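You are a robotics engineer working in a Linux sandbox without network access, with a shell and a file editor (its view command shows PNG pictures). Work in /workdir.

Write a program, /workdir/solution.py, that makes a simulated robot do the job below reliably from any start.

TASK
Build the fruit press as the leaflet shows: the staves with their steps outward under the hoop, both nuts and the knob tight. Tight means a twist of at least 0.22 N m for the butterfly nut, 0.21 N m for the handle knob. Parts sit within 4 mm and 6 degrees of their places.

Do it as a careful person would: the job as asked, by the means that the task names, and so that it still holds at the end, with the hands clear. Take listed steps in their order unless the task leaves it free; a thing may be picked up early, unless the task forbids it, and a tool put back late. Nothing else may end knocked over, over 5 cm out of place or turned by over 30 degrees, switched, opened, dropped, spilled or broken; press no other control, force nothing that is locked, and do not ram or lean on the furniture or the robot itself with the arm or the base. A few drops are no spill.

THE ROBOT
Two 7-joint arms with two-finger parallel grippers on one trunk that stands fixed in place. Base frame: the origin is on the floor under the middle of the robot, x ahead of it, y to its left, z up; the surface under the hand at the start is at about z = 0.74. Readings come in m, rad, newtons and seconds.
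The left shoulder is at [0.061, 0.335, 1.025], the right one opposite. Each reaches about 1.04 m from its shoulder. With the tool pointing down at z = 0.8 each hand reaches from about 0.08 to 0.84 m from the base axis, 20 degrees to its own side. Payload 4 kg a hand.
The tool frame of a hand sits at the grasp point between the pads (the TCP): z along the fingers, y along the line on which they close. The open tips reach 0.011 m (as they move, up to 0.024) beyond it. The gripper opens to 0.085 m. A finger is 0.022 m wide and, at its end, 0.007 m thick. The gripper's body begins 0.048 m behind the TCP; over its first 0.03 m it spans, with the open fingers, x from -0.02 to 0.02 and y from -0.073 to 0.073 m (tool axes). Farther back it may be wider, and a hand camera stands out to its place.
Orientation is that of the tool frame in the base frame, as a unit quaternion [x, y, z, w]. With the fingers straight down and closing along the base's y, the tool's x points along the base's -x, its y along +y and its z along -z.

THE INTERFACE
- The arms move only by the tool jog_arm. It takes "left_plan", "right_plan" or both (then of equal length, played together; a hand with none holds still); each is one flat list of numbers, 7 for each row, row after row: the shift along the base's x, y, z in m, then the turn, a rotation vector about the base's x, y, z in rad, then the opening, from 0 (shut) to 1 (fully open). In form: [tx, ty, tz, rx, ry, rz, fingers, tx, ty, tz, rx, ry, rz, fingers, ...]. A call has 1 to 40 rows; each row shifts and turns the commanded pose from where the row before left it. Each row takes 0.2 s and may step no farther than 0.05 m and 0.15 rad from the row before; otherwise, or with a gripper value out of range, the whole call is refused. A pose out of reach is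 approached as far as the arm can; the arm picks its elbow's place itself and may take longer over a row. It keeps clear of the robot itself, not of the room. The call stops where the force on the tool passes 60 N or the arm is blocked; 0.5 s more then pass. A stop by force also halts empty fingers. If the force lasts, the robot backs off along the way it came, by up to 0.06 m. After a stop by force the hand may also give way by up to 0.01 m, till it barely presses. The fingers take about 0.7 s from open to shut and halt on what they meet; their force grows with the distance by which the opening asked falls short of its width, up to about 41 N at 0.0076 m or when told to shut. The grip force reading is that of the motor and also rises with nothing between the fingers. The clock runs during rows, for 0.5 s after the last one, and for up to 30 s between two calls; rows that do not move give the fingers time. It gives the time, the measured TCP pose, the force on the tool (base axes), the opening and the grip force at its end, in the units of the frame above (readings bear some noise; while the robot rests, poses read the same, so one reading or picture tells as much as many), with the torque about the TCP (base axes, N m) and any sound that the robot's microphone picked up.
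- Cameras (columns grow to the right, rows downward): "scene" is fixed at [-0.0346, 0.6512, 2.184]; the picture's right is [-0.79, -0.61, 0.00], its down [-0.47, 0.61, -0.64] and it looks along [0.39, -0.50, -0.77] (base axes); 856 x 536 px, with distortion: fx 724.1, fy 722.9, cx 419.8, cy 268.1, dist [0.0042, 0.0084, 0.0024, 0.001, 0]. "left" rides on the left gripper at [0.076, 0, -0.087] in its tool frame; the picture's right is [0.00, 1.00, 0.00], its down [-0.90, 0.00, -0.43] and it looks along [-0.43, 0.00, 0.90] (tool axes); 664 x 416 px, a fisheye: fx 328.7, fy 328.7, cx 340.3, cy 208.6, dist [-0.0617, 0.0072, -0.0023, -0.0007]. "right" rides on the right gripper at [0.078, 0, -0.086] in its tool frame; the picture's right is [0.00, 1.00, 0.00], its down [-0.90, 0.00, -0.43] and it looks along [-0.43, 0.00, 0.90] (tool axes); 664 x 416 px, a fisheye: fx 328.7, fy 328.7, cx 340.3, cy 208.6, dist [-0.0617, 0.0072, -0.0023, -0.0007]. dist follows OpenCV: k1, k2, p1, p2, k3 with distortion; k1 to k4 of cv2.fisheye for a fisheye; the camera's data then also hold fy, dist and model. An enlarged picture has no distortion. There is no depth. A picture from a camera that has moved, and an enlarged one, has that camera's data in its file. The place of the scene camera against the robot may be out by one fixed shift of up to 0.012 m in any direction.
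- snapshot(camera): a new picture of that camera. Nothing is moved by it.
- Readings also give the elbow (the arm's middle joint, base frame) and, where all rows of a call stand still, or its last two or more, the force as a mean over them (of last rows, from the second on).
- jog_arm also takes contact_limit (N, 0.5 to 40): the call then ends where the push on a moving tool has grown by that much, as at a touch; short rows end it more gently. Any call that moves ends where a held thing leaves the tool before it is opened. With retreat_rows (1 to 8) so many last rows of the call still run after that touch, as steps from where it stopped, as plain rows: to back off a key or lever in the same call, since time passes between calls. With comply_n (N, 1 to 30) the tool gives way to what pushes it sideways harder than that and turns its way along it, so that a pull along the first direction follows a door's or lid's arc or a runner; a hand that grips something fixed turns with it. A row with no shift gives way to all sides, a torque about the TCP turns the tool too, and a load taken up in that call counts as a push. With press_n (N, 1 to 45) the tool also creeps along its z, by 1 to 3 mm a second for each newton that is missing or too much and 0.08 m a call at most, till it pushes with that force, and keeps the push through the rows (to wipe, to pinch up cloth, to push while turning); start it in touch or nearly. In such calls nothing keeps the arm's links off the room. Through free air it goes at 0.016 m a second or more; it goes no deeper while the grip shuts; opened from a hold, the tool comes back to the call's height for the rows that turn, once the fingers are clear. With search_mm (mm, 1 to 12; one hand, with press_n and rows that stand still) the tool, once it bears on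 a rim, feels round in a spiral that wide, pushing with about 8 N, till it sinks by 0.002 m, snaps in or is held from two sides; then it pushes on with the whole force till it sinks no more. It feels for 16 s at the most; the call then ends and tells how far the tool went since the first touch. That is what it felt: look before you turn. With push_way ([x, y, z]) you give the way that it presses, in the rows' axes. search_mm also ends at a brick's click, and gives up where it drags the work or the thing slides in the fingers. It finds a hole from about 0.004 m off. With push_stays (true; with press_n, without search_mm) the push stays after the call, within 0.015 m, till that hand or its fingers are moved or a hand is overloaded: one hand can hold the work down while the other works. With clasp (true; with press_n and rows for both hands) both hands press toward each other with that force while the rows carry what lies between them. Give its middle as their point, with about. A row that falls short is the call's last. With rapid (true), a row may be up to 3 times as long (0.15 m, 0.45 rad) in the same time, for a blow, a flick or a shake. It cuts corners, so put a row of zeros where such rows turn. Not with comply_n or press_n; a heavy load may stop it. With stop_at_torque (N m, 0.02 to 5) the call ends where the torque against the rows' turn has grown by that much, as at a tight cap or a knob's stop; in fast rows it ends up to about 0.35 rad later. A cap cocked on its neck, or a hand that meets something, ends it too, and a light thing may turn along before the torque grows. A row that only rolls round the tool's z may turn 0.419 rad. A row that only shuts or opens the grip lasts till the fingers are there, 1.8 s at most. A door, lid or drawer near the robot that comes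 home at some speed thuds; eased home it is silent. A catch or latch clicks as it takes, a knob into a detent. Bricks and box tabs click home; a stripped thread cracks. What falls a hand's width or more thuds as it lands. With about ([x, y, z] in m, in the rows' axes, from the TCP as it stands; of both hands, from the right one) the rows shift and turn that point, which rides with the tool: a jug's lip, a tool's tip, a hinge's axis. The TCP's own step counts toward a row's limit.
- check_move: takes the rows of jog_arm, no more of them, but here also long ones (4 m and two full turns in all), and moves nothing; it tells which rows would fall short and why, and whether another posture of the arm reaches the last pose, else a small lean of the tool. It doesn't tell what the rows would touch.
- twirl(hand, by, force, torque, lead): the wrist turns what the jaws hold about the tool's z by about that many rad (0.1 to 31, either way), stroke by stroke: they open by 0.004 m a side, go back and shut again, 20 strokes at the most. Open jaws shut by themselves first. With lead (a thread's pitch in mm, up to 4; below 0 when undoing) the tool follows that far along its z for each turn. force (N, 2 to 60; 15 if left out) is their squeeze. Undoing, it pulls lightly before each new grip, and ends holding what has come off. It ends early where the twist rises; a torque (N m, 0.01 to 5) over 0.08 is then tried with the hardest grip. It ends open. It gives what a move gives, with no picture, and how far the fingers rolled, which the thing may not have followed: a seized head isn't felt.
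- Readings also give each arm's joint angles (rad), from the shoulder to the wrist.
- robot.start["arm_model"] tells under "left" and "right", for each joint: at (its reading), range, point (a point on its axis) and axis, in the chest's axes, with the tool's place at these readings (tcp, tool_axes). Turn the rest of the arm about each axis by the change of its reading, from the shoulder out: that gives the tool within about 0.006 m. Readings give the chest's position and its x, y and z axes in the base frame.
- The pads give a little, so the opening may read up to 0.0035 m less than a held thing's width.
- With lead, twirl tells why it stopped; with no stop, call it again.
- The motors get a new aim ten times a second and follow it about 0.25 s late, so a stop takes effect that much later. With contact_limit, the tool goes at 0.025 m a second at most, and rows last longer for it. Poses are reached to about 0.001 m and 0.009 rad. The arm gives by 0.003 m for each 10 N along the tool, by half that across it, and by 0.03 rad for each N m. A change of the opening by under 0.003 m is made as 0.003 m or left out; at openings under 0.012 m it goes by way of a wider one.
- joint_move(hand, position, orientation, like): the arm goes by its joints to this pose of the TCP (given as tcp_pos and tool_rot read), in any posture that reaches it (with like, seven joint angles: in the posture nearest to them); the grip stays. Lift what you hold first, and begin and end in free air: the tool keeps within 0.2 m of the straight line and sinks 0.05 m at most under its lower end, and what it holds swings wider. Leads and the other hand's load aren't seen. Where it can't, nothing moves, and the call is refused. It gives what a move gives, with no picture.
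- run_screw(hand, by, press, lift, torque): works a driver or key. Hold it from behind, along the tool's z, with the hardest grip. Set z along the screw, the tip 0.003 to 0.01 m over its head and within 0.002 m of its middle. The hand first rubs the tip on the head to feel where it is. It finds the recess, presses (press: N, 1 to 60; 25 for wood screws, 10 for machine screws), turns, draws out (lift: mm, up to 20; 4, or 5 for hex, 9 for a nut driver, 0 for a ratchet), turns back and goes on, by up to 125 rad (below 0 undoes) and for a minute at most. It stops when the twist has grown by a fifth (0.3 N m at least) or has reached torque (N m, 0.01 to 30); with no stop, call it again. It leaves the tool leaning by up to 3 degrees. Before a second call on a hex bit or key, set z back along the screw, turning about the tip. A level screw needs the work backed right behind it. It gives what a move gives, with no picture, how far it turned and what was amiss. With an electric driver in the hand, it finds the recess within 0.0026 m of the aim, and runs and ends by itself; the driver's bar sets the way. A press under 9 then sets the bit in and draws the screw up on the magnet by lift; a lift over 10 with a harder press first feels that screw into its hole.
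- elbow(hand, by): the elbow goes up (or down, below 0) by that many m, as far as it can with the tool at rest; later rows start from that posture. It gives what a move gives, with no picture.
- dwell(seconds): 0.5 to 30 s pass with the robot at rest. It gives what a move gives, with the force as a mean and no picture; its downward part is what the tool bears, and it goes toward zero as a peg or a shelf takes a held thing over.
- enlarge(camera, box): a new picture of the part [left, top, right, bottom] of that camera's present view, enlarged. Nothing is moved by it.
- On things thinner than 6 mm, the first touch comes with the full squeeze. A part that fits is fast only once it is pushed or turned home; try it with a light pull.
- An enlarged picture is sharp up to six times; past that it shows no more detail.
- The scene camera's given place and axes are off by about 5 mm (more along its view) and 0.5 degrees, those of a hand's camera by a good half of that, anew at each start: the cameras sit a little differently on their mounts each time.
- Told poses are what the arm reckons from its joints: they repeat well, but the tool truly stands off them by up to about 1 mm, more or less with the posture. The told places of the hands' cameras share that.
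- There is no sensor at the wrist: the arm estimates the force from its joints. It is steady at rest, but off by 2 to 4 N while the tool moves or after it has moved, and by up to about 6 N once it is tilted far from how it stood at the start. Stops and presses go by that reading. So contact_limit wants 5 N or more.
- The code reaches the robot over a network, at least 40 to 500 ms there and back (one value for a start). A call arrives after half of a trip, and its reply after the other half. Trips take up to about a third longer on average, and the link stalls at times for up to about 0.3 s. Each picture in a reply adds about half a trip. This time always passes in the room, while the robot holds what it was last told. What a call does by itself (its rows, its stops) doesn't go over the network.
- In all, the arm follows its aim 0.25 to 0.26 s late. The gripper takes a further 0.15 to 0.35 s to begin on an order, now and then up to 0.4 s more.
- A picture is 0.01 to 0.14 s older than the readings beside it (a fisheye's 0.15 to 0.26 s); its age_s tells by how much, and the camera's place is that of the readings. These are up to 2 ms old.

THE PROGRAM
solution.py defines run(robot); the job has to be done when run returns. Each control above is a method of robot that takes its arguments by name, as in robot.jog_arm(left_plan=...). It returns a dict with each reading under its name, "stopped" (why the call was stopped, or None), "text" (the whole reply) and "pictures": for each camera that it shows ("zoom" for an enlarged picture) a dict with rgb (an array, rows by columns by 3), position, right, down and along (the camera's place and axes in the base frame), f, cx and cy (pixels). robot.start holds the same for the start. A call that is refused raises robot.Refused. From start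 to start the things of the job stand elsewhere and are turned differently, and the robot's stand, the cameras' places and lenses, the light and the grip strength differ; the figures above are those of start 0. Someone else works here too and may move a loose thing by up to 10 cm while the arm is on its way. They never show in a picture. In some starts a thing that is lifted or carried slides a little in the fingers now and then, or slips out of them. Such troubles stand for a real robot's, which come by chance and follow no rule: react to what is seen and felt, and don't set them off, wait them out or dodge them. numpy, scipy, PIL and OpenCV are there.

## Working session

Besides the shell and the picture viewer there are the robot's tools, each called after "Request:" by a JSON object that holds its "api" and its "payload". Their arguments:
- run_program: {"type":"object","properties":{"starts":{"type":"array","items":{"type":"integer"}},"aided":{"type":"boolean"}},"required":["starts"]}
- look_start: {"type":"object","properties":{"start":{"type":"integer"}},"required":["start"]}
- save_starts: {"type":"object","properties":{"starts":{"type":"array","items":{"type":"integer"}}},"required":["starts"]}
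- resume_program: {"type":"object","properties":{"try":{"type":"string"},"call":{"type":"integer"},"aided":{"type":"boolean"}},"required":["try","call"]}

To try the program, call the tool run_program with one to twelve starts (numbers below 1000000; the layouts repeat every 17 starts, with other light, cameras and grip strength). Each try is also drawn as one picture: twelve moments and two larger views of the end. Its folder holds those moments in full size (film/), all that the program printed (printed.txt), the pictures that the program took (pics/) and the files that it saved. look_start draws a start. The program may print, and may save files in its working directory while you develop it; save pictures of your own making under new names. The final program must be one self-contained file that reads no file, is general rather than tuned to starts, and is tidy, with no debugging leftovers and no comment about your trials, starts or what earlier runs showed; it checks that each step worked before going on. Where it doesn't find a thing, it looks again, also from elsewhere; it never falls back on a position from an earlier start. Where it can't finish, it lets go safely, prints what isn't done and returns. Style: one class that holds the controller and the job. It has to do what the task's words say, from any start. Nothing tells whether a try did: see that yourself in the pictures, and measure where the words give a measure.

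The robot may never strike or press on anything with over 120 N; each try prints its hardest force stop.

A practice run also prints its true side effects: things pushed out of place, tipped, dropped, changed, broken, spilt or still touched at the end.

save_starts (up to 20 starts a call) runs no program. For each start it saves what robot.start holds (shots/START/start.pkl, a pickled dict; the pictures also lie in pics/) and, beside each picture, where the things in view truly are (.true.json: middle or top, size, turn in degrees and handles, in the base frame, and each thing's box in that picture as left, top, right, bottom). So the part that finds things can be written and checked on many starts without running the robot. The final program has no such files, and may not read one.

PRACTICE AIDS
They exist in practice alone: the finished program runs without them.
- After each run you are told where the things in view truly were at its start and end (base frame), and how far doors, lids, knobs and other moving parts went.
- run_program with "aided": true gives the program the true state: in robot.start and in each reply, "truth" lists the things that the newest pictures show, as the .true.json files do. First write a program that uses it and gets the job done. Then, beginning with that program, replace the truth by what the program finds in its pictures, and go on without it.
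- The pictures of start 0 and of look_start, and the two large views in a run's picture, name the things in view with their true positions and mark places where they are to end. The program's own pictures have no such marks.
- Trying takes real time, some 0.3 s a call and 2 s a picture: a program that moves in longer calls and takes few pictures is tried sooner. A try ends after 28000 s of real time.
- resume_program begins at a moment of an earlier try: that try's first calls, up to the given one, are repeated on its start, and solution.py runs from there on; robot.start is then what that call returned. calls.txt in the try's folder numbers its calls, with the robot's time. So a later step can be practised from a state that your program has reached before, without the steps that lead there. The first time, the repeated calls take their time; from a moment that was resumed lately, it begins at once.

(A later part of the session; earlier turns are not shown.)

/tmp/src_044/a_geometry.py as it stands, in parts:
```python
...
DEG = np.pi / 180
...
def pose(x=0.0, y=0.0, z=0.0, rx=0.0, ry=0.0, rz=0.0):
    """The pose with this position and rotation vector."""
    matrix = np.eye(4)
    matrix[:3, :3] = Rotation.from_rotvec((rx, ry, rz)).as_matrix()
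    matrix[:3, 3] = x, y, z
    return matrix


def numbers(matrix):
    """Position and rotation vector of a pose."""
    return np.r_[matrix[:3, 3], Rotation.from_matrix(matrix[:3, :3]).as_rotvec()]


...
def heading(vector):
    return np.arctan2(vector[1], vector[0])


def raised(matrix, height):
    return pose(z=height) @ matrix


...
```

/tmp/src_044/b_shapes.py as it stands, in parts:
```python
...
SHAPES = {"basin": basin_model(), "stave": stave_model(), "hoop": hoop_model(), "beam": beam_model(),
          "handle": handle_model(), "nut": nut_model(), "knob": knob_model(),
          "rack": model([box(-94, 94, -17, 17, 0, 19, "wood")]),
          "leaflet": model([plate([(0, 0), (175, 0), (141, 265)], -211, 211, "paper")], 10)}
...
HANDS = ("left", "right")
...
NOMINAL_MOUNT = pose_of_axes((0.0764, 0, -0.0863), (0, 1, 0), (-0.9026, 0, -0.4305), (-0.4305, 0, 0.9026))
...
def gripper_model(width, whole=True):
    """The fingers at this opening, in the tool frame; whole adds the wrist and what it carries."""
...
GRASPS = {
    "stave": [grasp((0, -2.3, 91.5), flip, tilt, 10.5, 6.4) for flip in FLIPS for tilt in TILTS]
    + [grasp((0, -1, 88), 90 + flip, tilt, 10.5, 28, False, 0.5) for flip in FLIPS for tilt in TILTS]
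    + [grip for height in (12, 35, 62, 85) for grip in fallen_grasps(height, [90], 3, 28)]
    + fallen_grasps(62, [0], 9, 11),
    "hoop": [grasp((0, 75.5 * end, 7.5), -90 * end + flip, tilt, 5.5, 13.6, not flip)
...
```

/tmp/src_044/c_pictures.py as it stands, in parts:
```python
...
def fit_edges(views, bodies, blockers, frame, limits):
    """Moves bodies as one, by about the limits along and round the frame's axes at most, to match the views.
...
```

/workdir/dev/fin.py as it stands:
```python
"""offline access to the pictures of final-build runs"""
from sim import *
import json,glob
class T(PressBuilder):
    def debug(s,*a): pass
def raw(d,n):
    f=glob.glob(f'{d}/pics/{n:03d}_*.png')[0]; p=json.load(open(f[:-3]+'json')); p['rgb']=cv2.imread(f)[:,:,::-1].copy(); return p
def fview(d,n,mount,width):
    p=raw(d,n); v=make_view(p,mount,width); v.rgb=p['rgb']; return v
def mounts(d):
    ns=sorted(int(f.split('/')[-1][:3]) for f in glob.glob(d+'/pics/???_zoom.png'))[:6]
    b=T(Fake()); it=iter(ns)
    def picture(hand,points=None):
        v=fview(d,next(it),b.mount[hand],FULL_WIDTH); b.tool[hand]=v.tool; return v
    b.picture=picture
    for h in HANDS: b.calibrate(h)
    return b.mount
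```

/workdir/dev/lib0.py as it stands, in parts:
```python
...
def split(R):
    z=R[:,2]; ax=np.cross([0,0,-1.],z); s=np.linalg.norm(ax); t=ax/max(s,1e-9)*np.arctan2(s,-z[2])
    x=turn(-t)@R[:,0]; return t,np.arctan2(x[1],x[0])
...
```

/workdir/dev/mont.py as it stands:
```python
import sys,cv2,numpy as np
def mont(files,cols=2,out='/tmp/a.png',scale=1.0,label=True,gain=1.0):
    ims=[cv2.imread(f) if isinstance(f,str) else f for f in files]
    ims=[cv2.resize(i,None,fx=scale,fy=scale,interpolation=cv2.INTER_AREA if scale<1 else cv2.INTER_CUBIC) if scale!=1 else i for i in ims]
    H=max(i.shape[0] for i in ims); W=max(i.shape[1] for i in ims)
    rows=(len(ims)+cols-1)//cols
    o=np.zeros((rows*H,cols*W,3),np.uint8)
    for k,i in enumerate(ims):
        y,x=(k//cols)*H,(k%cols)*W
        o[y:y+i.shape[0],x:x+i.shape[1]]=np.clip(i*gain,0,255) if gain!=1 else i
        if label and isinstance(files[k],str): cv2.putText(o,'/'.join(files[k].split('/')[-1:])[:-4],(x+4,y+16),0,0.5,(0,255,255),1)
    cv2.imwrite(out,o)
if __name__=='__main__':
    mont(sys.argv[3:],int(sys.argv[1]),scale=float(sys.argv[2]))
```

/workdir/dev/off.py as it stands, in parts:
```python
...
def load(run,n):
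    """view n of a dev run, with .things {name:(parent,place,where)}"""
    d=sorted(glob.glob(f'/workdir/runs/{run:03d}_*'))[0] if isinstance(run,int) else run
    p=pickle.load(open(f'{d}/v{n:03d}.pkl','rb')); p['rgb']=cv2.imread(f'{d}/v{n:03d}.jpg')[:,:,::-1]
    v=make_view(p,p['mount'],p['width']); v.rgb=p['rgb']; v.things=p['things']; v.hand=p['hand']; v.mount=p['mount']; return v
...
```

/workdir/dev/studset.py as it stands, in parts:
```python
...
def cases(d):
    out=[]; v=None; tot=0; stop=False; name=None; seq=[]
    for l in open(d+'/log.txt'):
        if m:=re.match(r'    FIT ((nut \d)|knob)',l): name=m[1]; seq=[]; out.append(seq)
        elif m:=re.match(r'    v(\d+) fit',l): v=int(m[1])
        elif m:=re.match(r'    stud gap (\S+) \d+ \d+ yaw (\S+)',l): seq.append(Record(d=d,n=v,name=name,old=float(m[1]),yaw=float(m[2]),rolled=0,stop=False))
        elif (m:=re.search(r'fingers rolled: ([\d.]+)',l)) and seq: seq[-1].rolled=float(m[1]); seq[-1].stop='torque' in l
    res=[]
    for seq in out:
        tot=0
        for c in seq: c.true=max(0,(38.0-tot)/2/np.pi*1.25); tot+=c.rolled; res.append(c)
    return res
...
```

View /tmp/a.png

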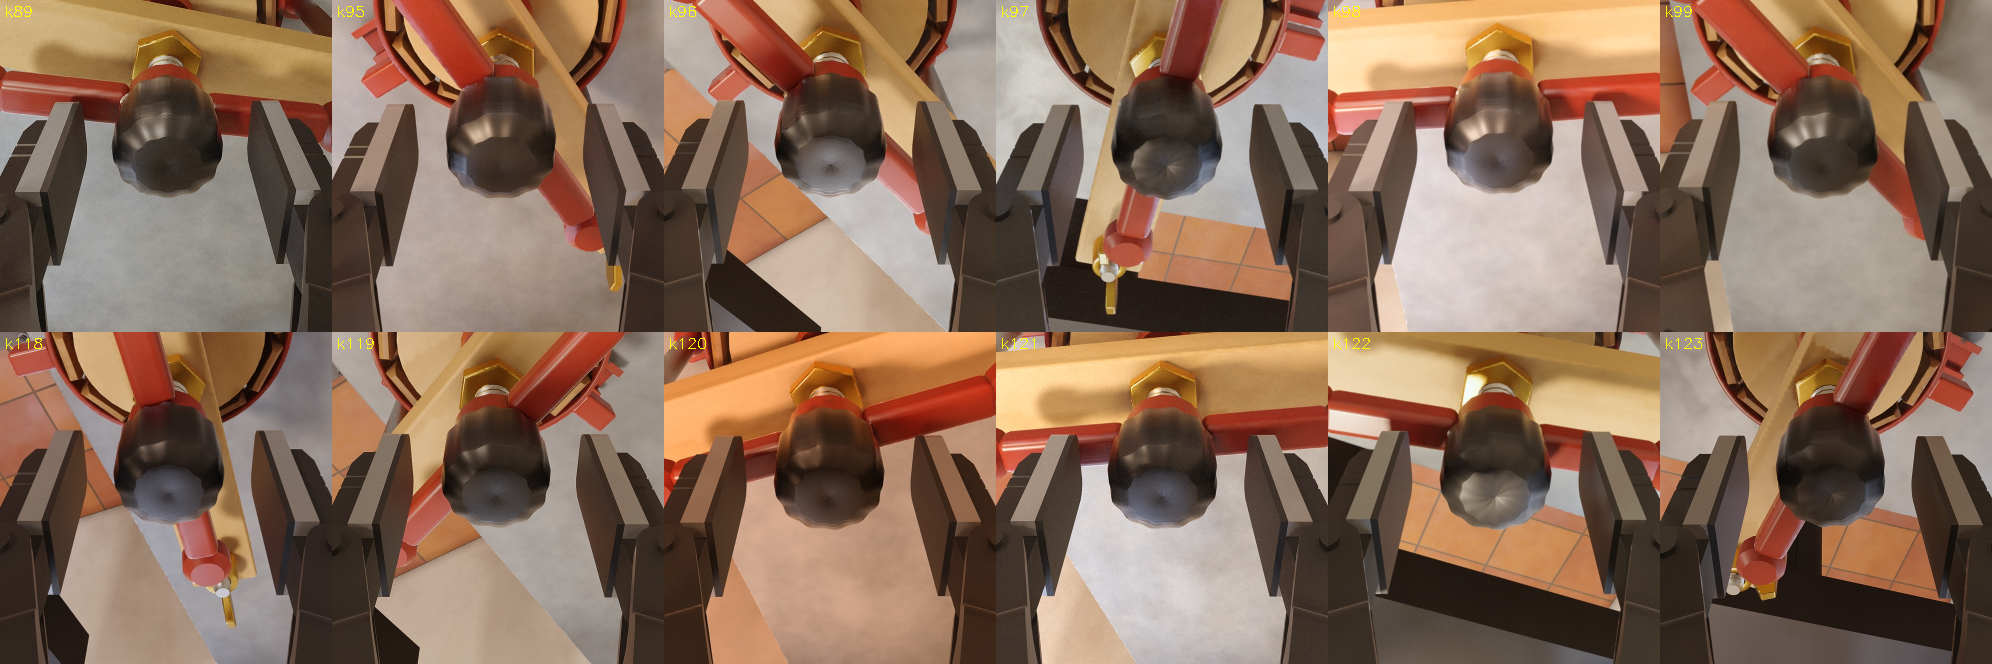

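```bash
cd /workdir; cat > /tmp/n.py <<'E'
import glob,os,shutil
fs=[]
for s in (89,119,120,99,123):
    d=f'runs/044_start{s}'
    calls=[l.split() for l in open(d+'/calls.txt') if l[0].isdigit()]
    tw=[(int(c[0]),float(c[1])-float(calls[i-1][1])) for i,c in enumerate(calls) if c[-1]=='twirl']
    groups=[[tw[0]]]
    for t in tw[1:]:
        (groups[-1].append(t) if t[0]-groups[-1][-1][0]<9 else groups.append([t]))
    print(s,[[round(x[1]) for x in g] for g in groups])
    if s in (89,119,120):
      for k,g in enumerate(groups[:2]):
        f=f'{d}/pics/{g[-1][0]+2:03d}_zoom.png'; o=f'/tmp/n{s}_{k}.png'; shutil.copy(f,o); fs.append(o)
os.system('python3 dev/mont.py 6 0.5 '+' '.join(fs))
E
python3 /tmp/n.py
```

```text
89 [[51, 52, 10, 9, 9, 9, 16, 12], [51, 51, 9, 9, 9, 9, 16, 12], [51, 50, 51, 16, 13]]
  File "/tmp/n.py", line 13, in <module>
    f=f'{d}/pics/{g[-1][0]+2:03d}_zoom.png'; o=f'/tmp/n{s}_{k}.png'; shutil.copy(f,o); fs.append(o)
                                                                     ~~~~~~~~~~~^^^^^
    copyfile(src, dst, follow_symlinks=follow_symlinks)
    ~~~~~~~~^^^^^^^^^^^^^^^^^^^^^^^^^^^^^^^^^^^^^^^^^^^
    with open(src, 'rb') as fsrc:
         ~~~~^^^^^^^^^^^
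FileNotFoundError: [Errno 2] No such file or directory: 'runs/044_start89/pics/339_zoom.png'
```

View /tmp/a.png

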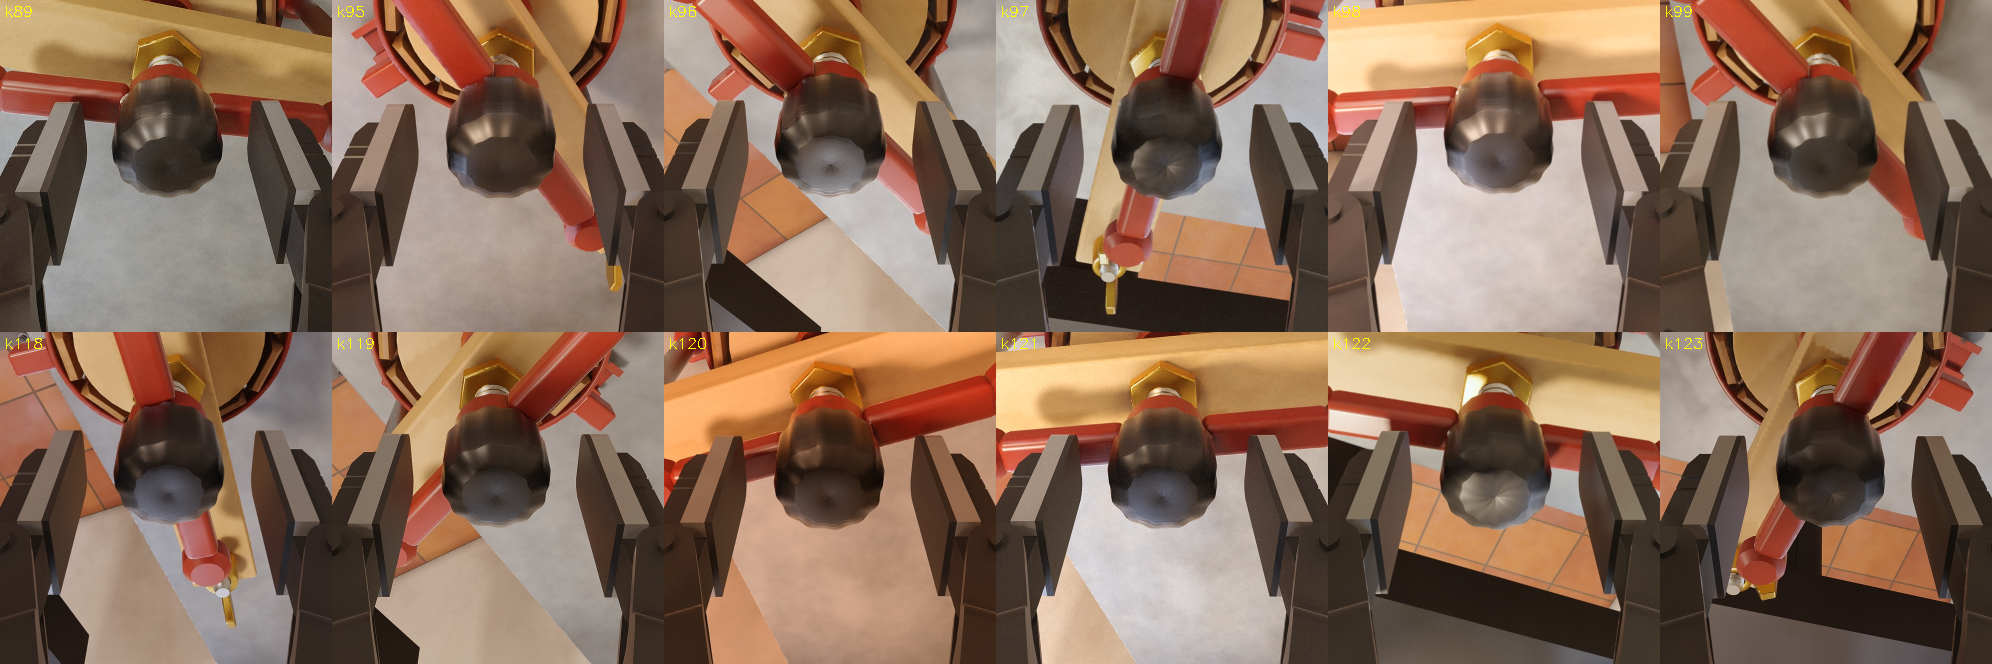

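```bash
cd /workdir; cat > /tmp/n.py <<'E'
import glob,os,shutil,sys
fs=[]
run=sys.argv[1]; show=[int(x) for x in sys.argv[2:]]
for d in sorted(glob.glob(f'runs/{run}_start*'),key=lambda d:int(d.split('start')[1])):
    s=int(d.split('start')[1])
    calls=[l.split() for l in open(d+'/calls.txt') if l[0].isdigit()]
    tw=[(int(c[0]),float(c[1])-float(calls[i-1][1])) for i,c in enumerate(calls) if c[-1]=='twirl']
    if not tw: continue
    groups=[[tw[0]]]
    for t in tw[1:]:
        (groups[-1].append(t) if t[0]-groups[-1][-1][0]<9 else groups.append([t]))
    print(s,[[round(x[1]) for x in g] for g in groups])
    zooms=sorted(glob.glob(d+'/pics/*_zoom.png')); enl=[int(c[0]) for c in calls if c[-1]=='enlarge']
    if s in show:
      for k,g in enumerate(groups[:2]):
        f=zooms[next(i for i,c in enumerate(enl) if c>g[-1][0])]; o=f'/tmp/n{s}_{k}.png'; shutil.copy(f,o); fs.append(o)
os.system('python3 dev/mont.py 6 0.5 '+' '.join(fs))
E
python3 /tmp/n.py 044 89 119 120
```

```text
89 [[51, 52, 10, 9, 9, 9, 16, 12], [51, 51, 9, 9, 9, 9, 16, 12], [51, 50, 51, 16, 13]]
95 [[61, 61, 9, 9, 9, 9, 16, 12], [62, 62, 9, 9, 9, 9, 16, 12], [50, 50, 50, 12, 12]]
96 [[52, 53, 9, 9, 9, 9, 15, 12], [51, 51, 9, 9, 9, 9, 15, 12], [51, 51, 51, 12, 14]]
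97 [[51, 51, 9, 9, 9, 9, 15, 12], [61, 61, 9, 9, 9, 9, 16, 12], [51, 50, 51, 20, 13, 12]]
98 [[52, 52, 9, 9, 9, 9, 16, 12], [62, 61, 9, 9, 9, 9, 16, 12], [50, 50, 50, 12, 12]]
99 [[52, 52, 9, 9, 9, 9, 14, 12], [54, 53, 9, 9, 9, 9, 14, 12], [50, 53, 52, 13, 10, 10, 10, 18, 18, 19, 12, 19, 18, 20, 11]]
118 [[54, 53, 9, 9, 9, 9, 16, 12], [51, 51, 9, 9, 9, 10, 16, 12], [53, 53, 53, 13, 13]]
119 [[53, 53, 9, 9, 9, 9, 15, 12], [51, 52, 9, 9, 9, 9, 15, 12], [52, 50, 50, 11, 10, 10, 11, 11, 13, 20, 10, 10, 13]]
120 [[53, 52, 9, 9, 9, 9, 16, 12], [51, 51, 9, 9, 9, 9, 14, 12], [50, 50, 50, 12, 10, 10, 10, 10, 20, 10, 13, 10, 13]]
121 [[52, 51, 9, 9, 9, 9, 16, 12], [62, 61, 9, 9, 9, 9, 16, 12], [50, 50, 50, 12, 12]]
122 [[51, 51, 9, 9, 9, 9, 15, 12], [52, 52, 9, 9, 9, 9, 16, 12], [51, 51, 50, 12, 14]]
123 [[52, 52, 9, 9, 9, 9, 15, 12], [51, 50, 9, 9, 9, 9, 16, 12], [50, 49, 50, 12, 12]]
```

View /tmp/a.png

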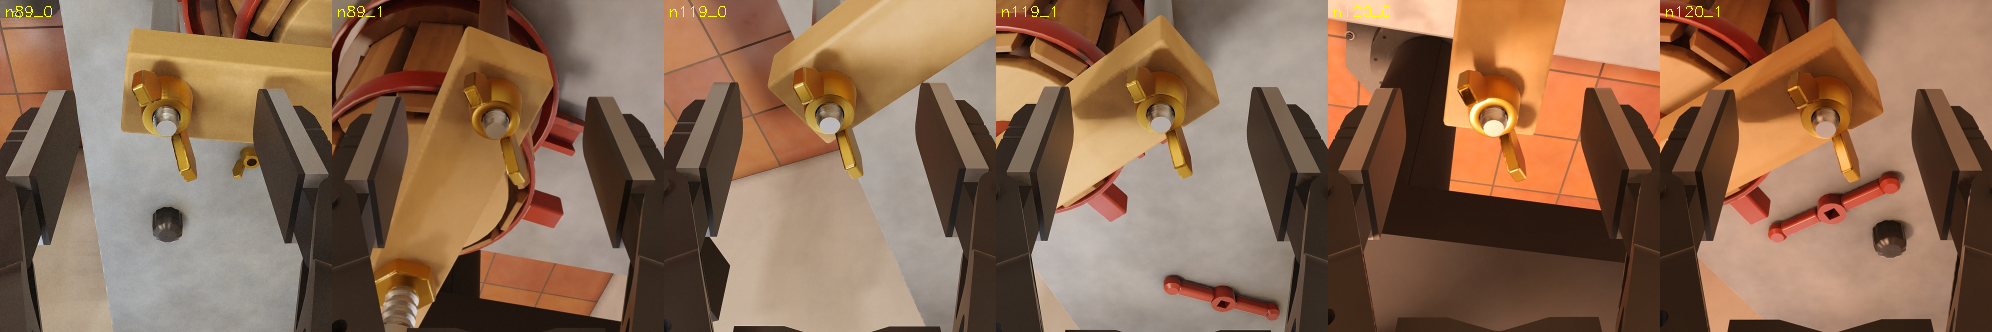

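```bash
cd /workdir; python3 - <<'E'
import glob,os
d='runs/044_start89'
calls=[l.split() for l in open(d+'/calls.txt') if l[0].isdigit()]
enl=[c for c in calls if c[-1]=='enlarge']; zooms=sorted(glob.glob(d+'/pics/*_zoom.png'))
sel=[(c[0],c[1],z) for c,z in zip(enl,zooms) if float(c[1])>1055]
print([(a,b,os.path.basename(z)) for a,b,z in sel])
os.system('python3 dev/mont.py 6 0.5 '+' '.join(z for _,_,z in sel[:24]))
E
```

```text
[('387', '1063.9', '440_zoom.png'), ('392', '1083.1', '445_zoom.png'), ('397', '1109.0', '450_zoom.png'), ('402', '1127.3', '456_zoom.png'), ('408', '1140.4', '462_zoom.png'), ('410', '1143.4', '464_zoom.png'), ('412', '1145.9', '466_zoom.png'), ('417', '1156.8', '471_zoom.png'), ('419', '1158.8', '473_zoom.png'), ('425', '1173.4', '479_zoom.png'), ('430', '1187.1', '485_zoom.png'), ('432', '1189.9', '487_zoom.png'), ('434', '1192.4', '489_zoom.png'), ('457', '1240.3', '512_zoom.png'), ('460', '1245.5', '515_zoom.png'), ('463', '1250.7', '519_zoom.png'), ('466', '1261.7', '522_zoom.png'), ('468', '1264.6', '524_zoom.png'), ('470', '1267.1', '526_zoom.png'), ('475', '1277.0', '531_zoom.png'), ('477', '1279.0', '533_zoom.png'), ('483', '1286.9', '539_zoom.png'), ('488', '1344.3', '545_zoom.png'), ('493', '1404.3', '550_zoom.png'), ('498', '1465.6', '556_zoom.png'), ('503', '1491.9', '561_zoom.png'), ('508', '1511.0', '566_zoom.png')]
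```

View /tmp/a.png

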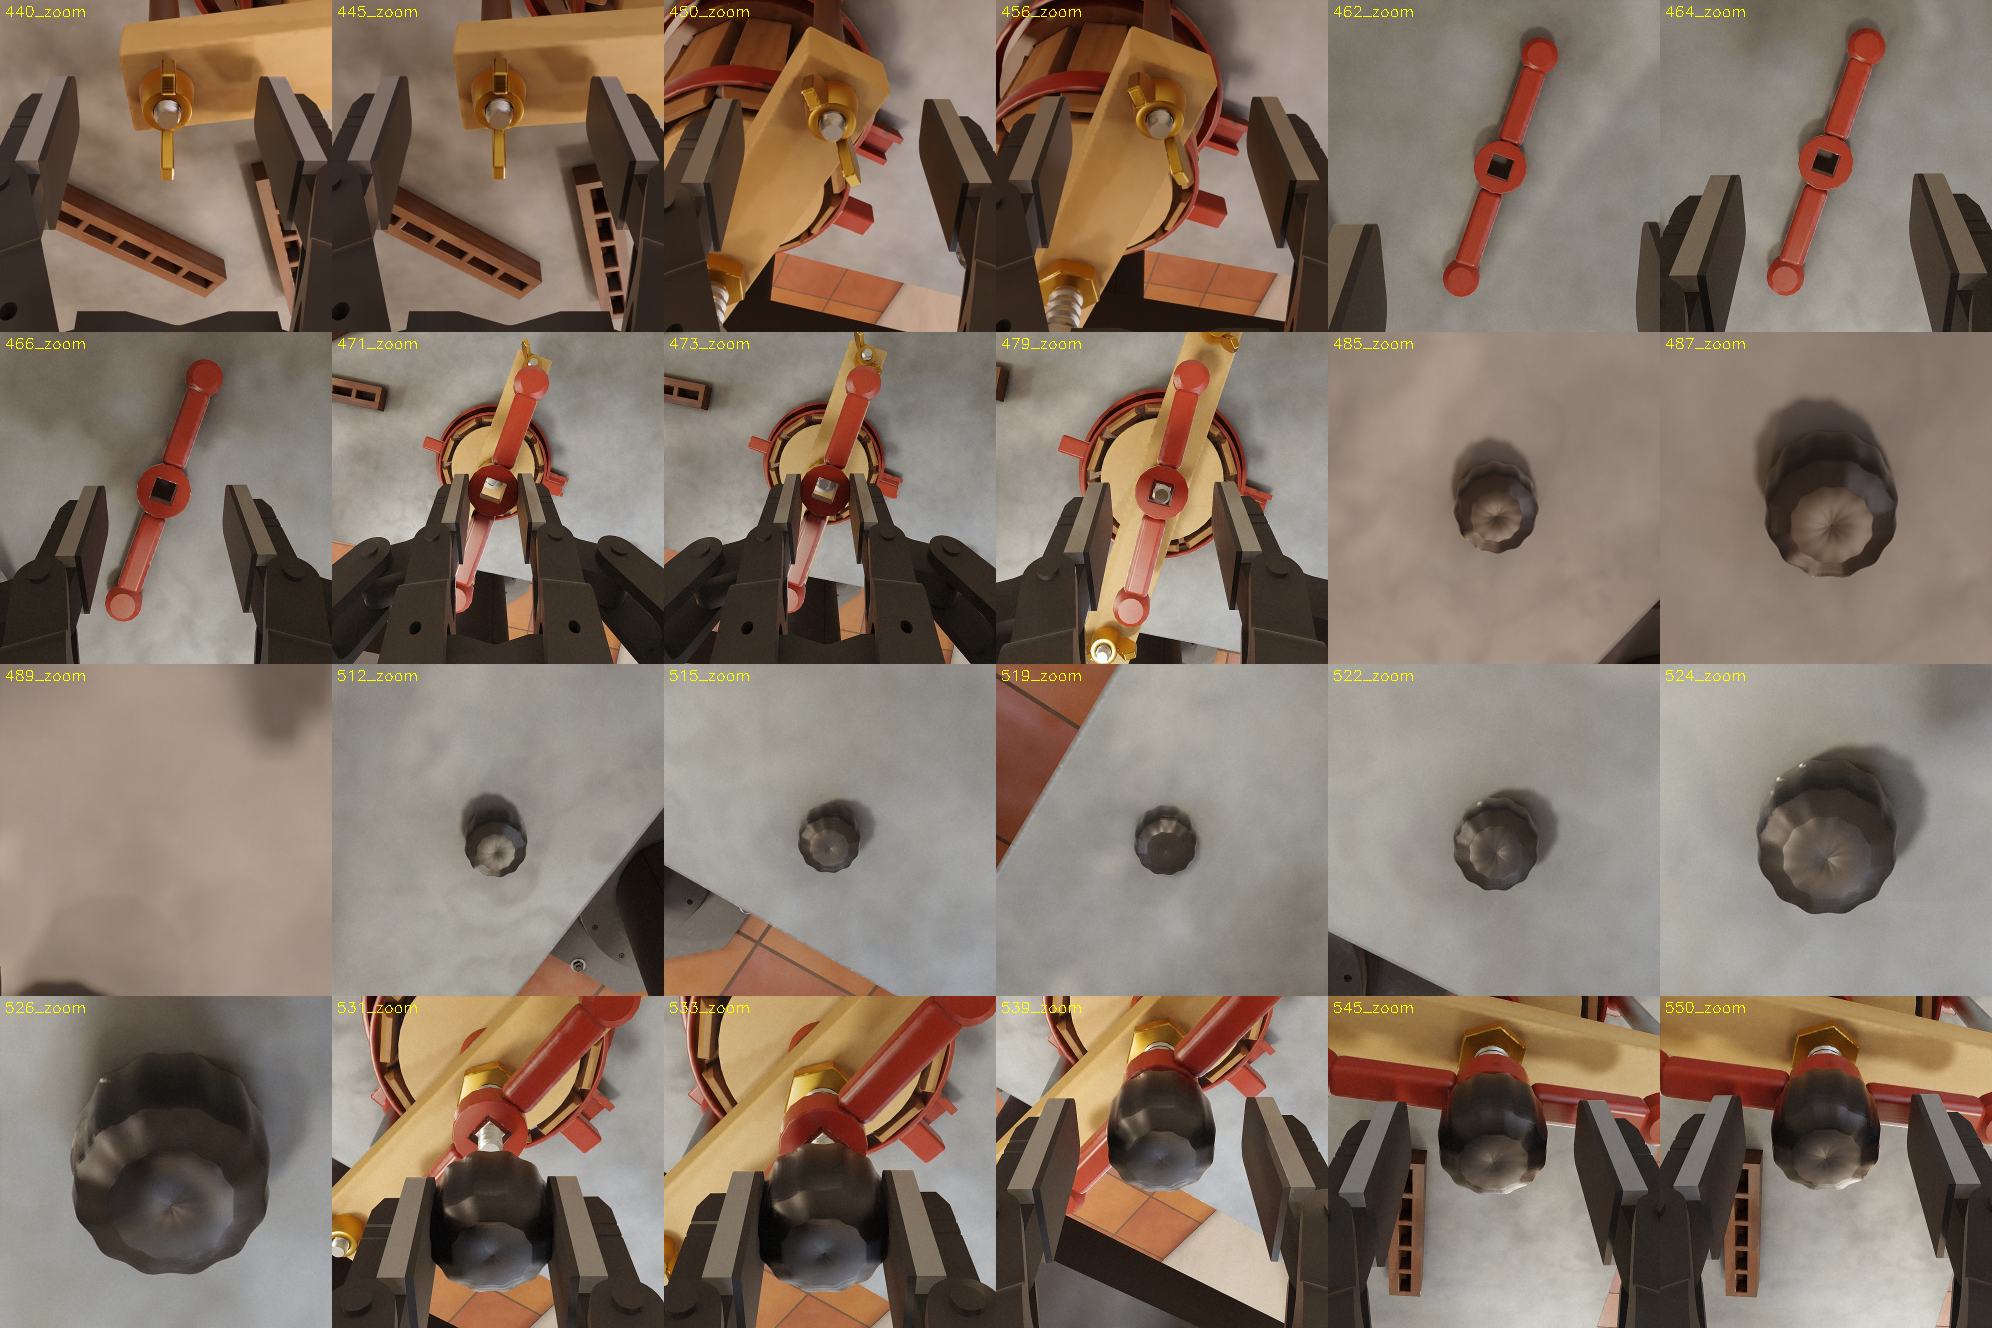

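```bash
cd /workdir/dev; cat > m.py <<'E'
from off import *
import os,re
for d in sorted(glob.glob('/workdir/runs/04[03]_*'))+sorted(glob.glob('/workdir/runs/036_*')):
    log=open(d+'/log.txt').read()
    ns=sorted({int(x) for x in re.findall(r'v(\d+) fit handle\+0',log[log.find('FIT handle'):])}) if 'FIT handle' in log else []
    out=[]
    for n in ns:
        v=load(d,n); par,pl,wh=v.things['handle']
        if par is None or wh is None: continue
        if par in HANDS: wh=v.tool@pl
        best=max((fit_edges([v],[(SHAPES['handle'],wh@pose(rz=y))],lambda v:[(gripper_model(v.width,False),v.tool)],wh,(.002,.002,.004,.03,.03,.06))+(y,) for y in (0,.06,-.06)),key=lambda f:f[1])
        off=numbers(inv(wh)@best[0]@wh@pose(rz=best[2]))
        g=f" grip {(heading(pl[:3,0])/DEG+90)%180-90:.0f}" if par in HANDS else ' seat'
        out.append(f"{g} {off[5]/DEG:.1f} ({best[1]:.2f})")
    print(os.path.basename(d),*out)
E
python3 m.py
```

```text
040_start52  grip 0 0.0 (0.81)  grip -0 -0.0 (0.81)  seat 0.0 (0.80)
040_start56  grip 0 0.2 (0.79)  grip -0 0.1 (0.79)  seat -0.3 (0.79)
040_start63  grip 0 0.0 (0.79)  grip -0 0.1 (0.73)  seat 0.4 (0.80)
040_start64  grip 0 0.1 (0.77)  grip -0 0.0 (0.78)  seat -0.1 (0.82)
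040_start65  grip 0 -0.2 (0.86)  grip 0 -0.0 (0.86)  seat -0.1 (0.82)
040_start66  grip 0 -0.1 (0.87)  grip 0 0.0 (0.88)  seat -0.1 (0.83)
040_start67  grip 0 0.2 (0.89)  grip -0 0.0 (0.86)  seat 0.2 (0.86)
040_start68  grip 0 0.2 (0.79)  grip -0 0.0 (0.80)  seat -0.1 (0.83)
040_start69  grip 0 0.3 (0.76)  grip -0 -0.0 (0.76)  seat -0.3 (0.80)
040_start70  grip 0 0.4 (0.72)  grip -0 -0.0 (0.72)  seat -0.2 (0.75)
040_start71  grip 0 -0.4 (0.72)  grip 0 -0.0 (0.76)  seat 0.1 (0.77)
040_start72  grip 22 0.1 (0.73)  grip 22 0.0 (0.79)  seat 0.1 (0.84)
043_start134  grip 0 0.2 (0.85)  grip -0 0.0 (0.83)  seat -0.3 (0.84)
043_start135  grip 0 -0.0 (0.79)  grip 0 0.0 (0.81)  seat -0.1 (0.81)
043_start85  grip 0 0.3 (0.76)  grip -0 -0.0 (0.77)  seat -0.2 (0.84)
043_start86  grip 0 0.0 (0.74)  grip -0 0.1 (0.78)  seat -0.3 (0.82)
043_start87  grip 0 -0.1 (0.80)  grip 0 -0.0 (0.78)  seat 0.1 (0.79)
043_start88  grip 0 -0.4 (0.83)  grip 0 -0.0 (0.85)  seat 0.2 (0.81)
043_start89
043_start90  grip 0 -0.1 (0.85)  grip 0 -0.0 (0.83)  seat -0.1 (0.82)
043_start91  grip 0 -0.3 (0.72)  grip 0 0.1 (0.75)  seat -0.1 (0.74)
043_start92  grip 0 0.3 (0.77)  grip -0 0.1 (0.78)  seat -0.1 (0.76)
043_start93  grip 0 -0.4 (0.81)  grip 0 -0.0 (0.81)  seat -0.1 (0.82)
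043_start94  grip 0 0.0 (0.80)  grip -0 -0.0 (0.81)  seat 0.1 (0.79)
036_start51  grip 0 -0.0 (0.79)  grip 0 0.0 (0.80)  seat 0.0 (0.82)
036_start52
036_start53
036_start54  grip 0 -0.3 (0.83)  grip 0 0.0 (0.85)  seat -0.0 (0.80)
036_start55  grip 22 0.3 (0.72)  grip 22 0.0 (0.73)  seat 0.2 (0.84)
036_start56
036_start57  grip 0 0.1 (0.83)  grip -0 -0.1 (0.86)  seat 0.2 (0.81)
036_start58  grip 0 0.2 (0.77)  grip -0 0.0 (0.76)  seat 0.2 (0.76)
036_start59  grip 0 -0.3 (0.79)  grip 0 -0.0 (0.83)  seat 0.1 (0.83)
036_start60  grip 0 0.0 (0.78)  grip 0 0.0 (0.78)  seat -0.3 (0.79)
036_start61  grip 0 -0.2 (0.82)  grip 0 -0.0 (0.83)  seat -0.2 (0.80)
036_start62  grip 0 -0.0 (0.83)  grip 0 -0.0 (0.87)  seat -0.0 (0.86)
```

```bash
cd /workdir/dev; cat > m.py <<'E'
from fin import *
d='/workdir/runs/044_start89'
M=mounts(d)
print({h:np.round(numbers(inv(NOMINAL_MOUNT)@M[h])*1000,1) for h in M})
H=SHAPES['handle']
for n in (471,473,479):
    p=raw(d,n); 
    for hand in ('right',):
        v=fview(d,n,M[hand],0.026)
        best=[]
        for g in GRASPS['handle']:
            pl=inv(g.place)
            if abs(heading(pl[:3,0])%np.pi)<0.05 or (v.tool@pl)[2,2]<0.995: continue
            wh=raised(v.tool@pl,-0.04*(n==479))
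            for y in (0,.06,-.06):
                m,a=fit_edges([v],[(H,wh@pose(rz=y))],lambda v:[(gripper_model(v.width,False),v.tool)],wh,(.003,.003,.005,.03,.03,.06))
                f=m@wh@pose(rz=y); best.append((a,f))
        a,f=max(best,key=lambda b:b[0])
        print(n,round(a,2),np.round(f[:3,3],4),'yaw',round(heading(f[:3,0])/DEG,1),'in grip',round((heading((inv(v.tool)@f)[:3,0])/DEG+90)%180-90,1))
E
python3 m.py
```

```text
{'left': array([-3.3, -1. , -2.5, -0.2,  0.7, -1.2]), 'right': array([-0.3,  1.2,  9.1, -0.5,  0.7,  6.9])}
471 0.78 [0.5  0.06 0.98] yaw 171.9 in grip 22.0
473 0.79 [0.5  0.06 0.96] yaw -8.6 in grip 22.1
479 0.72 [0.5  0.06 0.93] yaw 176.3 in grip 16.5
```

```bash
cd /workdir; awk '$1>=415 && $1<=426' runs/044_start89/calls.txt; for d in runs/040_start72 runs/036_start55; do awk '/FIT handle/{f=1} /FIT knob/{f=0} f' $d/log.txt | tail -14 | cut -c1-190; done; python3 dev/mont.py 3 1.0 runs/044_start89/pics/{473,479,531}_zoom.png
```

```text
415 1152.1 s jog_arm
416 1156.5 s jog_arm
417 1156.8 s enlarge
418 1158.5 s jog_arm
419 1158.8 s enlarge
420 1160.2 s jog_arm
421 1163.0 s jog_arm
422 1169.7 s jog_arm
423 1171.3 s jog_arm
424 1173.1 s jog_arm
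425 1173.4 s enlarge
426 1178.3 s jog_arm
#427 t1104 jog_a r n3  [0.4938, 0.057, 0.9921] F [-1.1, -1.0, 0.1] w 0.0258 q 0.9 0.5 0.0 1.5 0.3 0.8 -0.8 el 1.4 
    v125 fit basin+14 ag 0.71 n 1519 d [-0.6 -0.1 -0.1 -0.8  0.7 -0.1]
    v125 fit handle+0 ag 0.76 n 453 d [-0.   0.   0.1 -0.8 -0.7 -1.2]
    v125 fit handle+0 ag 0.79 n 454 d [-0.1  0.1  0.6 -1.1 -1.5 -1.5]
    align [-1.   0.1  9.  -1.8  5.   1.5]
#429 t1106 jog_a r n2  [0.4932, 0.0572, 0.9834] F [-1.5, -0.8, -0.5] w 0.0258 q 0.9 0.5 0.0 1.5 0.3 0.8 -0.8 el 1.4 
#430 t1107 jog_a r n2  [0.493, 0.058, 0.9832] F [-1.8, -0.9, -0.6] w 0.0258 q 0.9 0.5 0.0 1.5 0.3 0.8 -0.9 el 1.4 
#431 t1110 jog_a r n12 {'contact_limit': 14} [0.4931, 0.0576, 0.9561] F [-2.7, -0.9, 7.3] w 0.0258 q 0.9 0.5 0.1 1.6 0.4 0.7 -0.9 el 1.39 
    gap handle -0.2
#432 t1112 jog_a r n1  [0.493, 0.0574, 0.956] F [-1.0, 0.5, 0.1] w 0.038 q 0.9 0.5 0.1 1.6 0.4 0.7 -0.9 el 1.39 
#433 t1114 jog_a r n5  [0.4927, 0.0578, 0.9908] F [-1.7, 0.5, 0.0] w 0.038 q 0.9 0.5 0.0 1.5 0.3 0.8 -0.9 el 1.4 
    v126 fit basin+15 ag 0.67 n 1972 d [ 0.6  0.2  0.1 -0.8 -0.2  3.3]
    v126 fit handle+0 ag 0.85 n 603 d [ 0.   0.1 -0.1  5.9 -5.5 -0.7]
    v126 fit handle+0 ag 0.83 n 520 d [ 0.   0.2 -0.2 17.2 -8.8 -0.8]
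    v113 fit handle+0 ag 0.72 n 425 d [ 0.   0.   1.1 -0.2 -6.9 -2.5]
#397 t1080 jog_a r n3  [0.4944, 0.0562, 0.9927] F [-2.0, -0.7, 0.4] w 0.026 q 0.9 0.5 0.0 1.5 0.3 0.8 -0.9 el 1.4 
    v114 fit basin+14 ag 0.66 n 1535 d [-0.2  0.1 -0.3 -0.5  0.2  4. ]
    v114 fit handle+0 ag 0.68 n 478 d [-0.   0.1  0.1 -0.6 -0.3 -2. ]
    v114 fit handle+0 ag 0.69 n 425 d [  0.2   0.2   0.6  -1.1 -12.8  -1.5]
    align [-0.9 -0.1  9.5  3.9  4.7 -5. ]
#399 t1082 jog_a r n2  [0.4933, 0.0557, 0.9831] F [-1.8, 1.0, 1.6] w 0.026 q 0.9 0.5 0.0 1.5 0.3 0.8 -0.9 el 1.4 
#400 t1086 jog_a r n12 {'contact_limit': 14} [0.4933, 0.0561, 0.9565] F [-3.2, 0.4, 10.6] w 0.026 q 0.9 0.5 0.1 1.6 0.4 0.7 -0.9 el 1.39 
    gap handle -0.2
#401 t1088 jog_a r n1  [0.4933, 0.0561, 0.9565] F [-1.1, 1.8, 3.4] w 0.0381 q 0.9 0.5 0.1 1.6 0.4 0.7 -0.9 el 1.4 
#402 t1089 jog_a r n5  [0.4931, 0.056, 0.991] F [-1.5, 0.7, 1.8] w 0.0381 q 0.9 0.5 0.0 1.5 0.3 0.8 -0.9 el 1.4 
    v115 fit basin+15 ag 0.72 n 2088 d [-0.1 -0.3 -0.5  0.8  0.5  3.9]
    v115 fit handle+0 ag 0.82 n 529 d [-0.1  0.1 -0.1  6.  -4.1 -0.3]
    v115 fit handle+0 ag 0.83 n 525 d [-0.1  0.2 -0.3 16.7 -6.2 -0.3]
```

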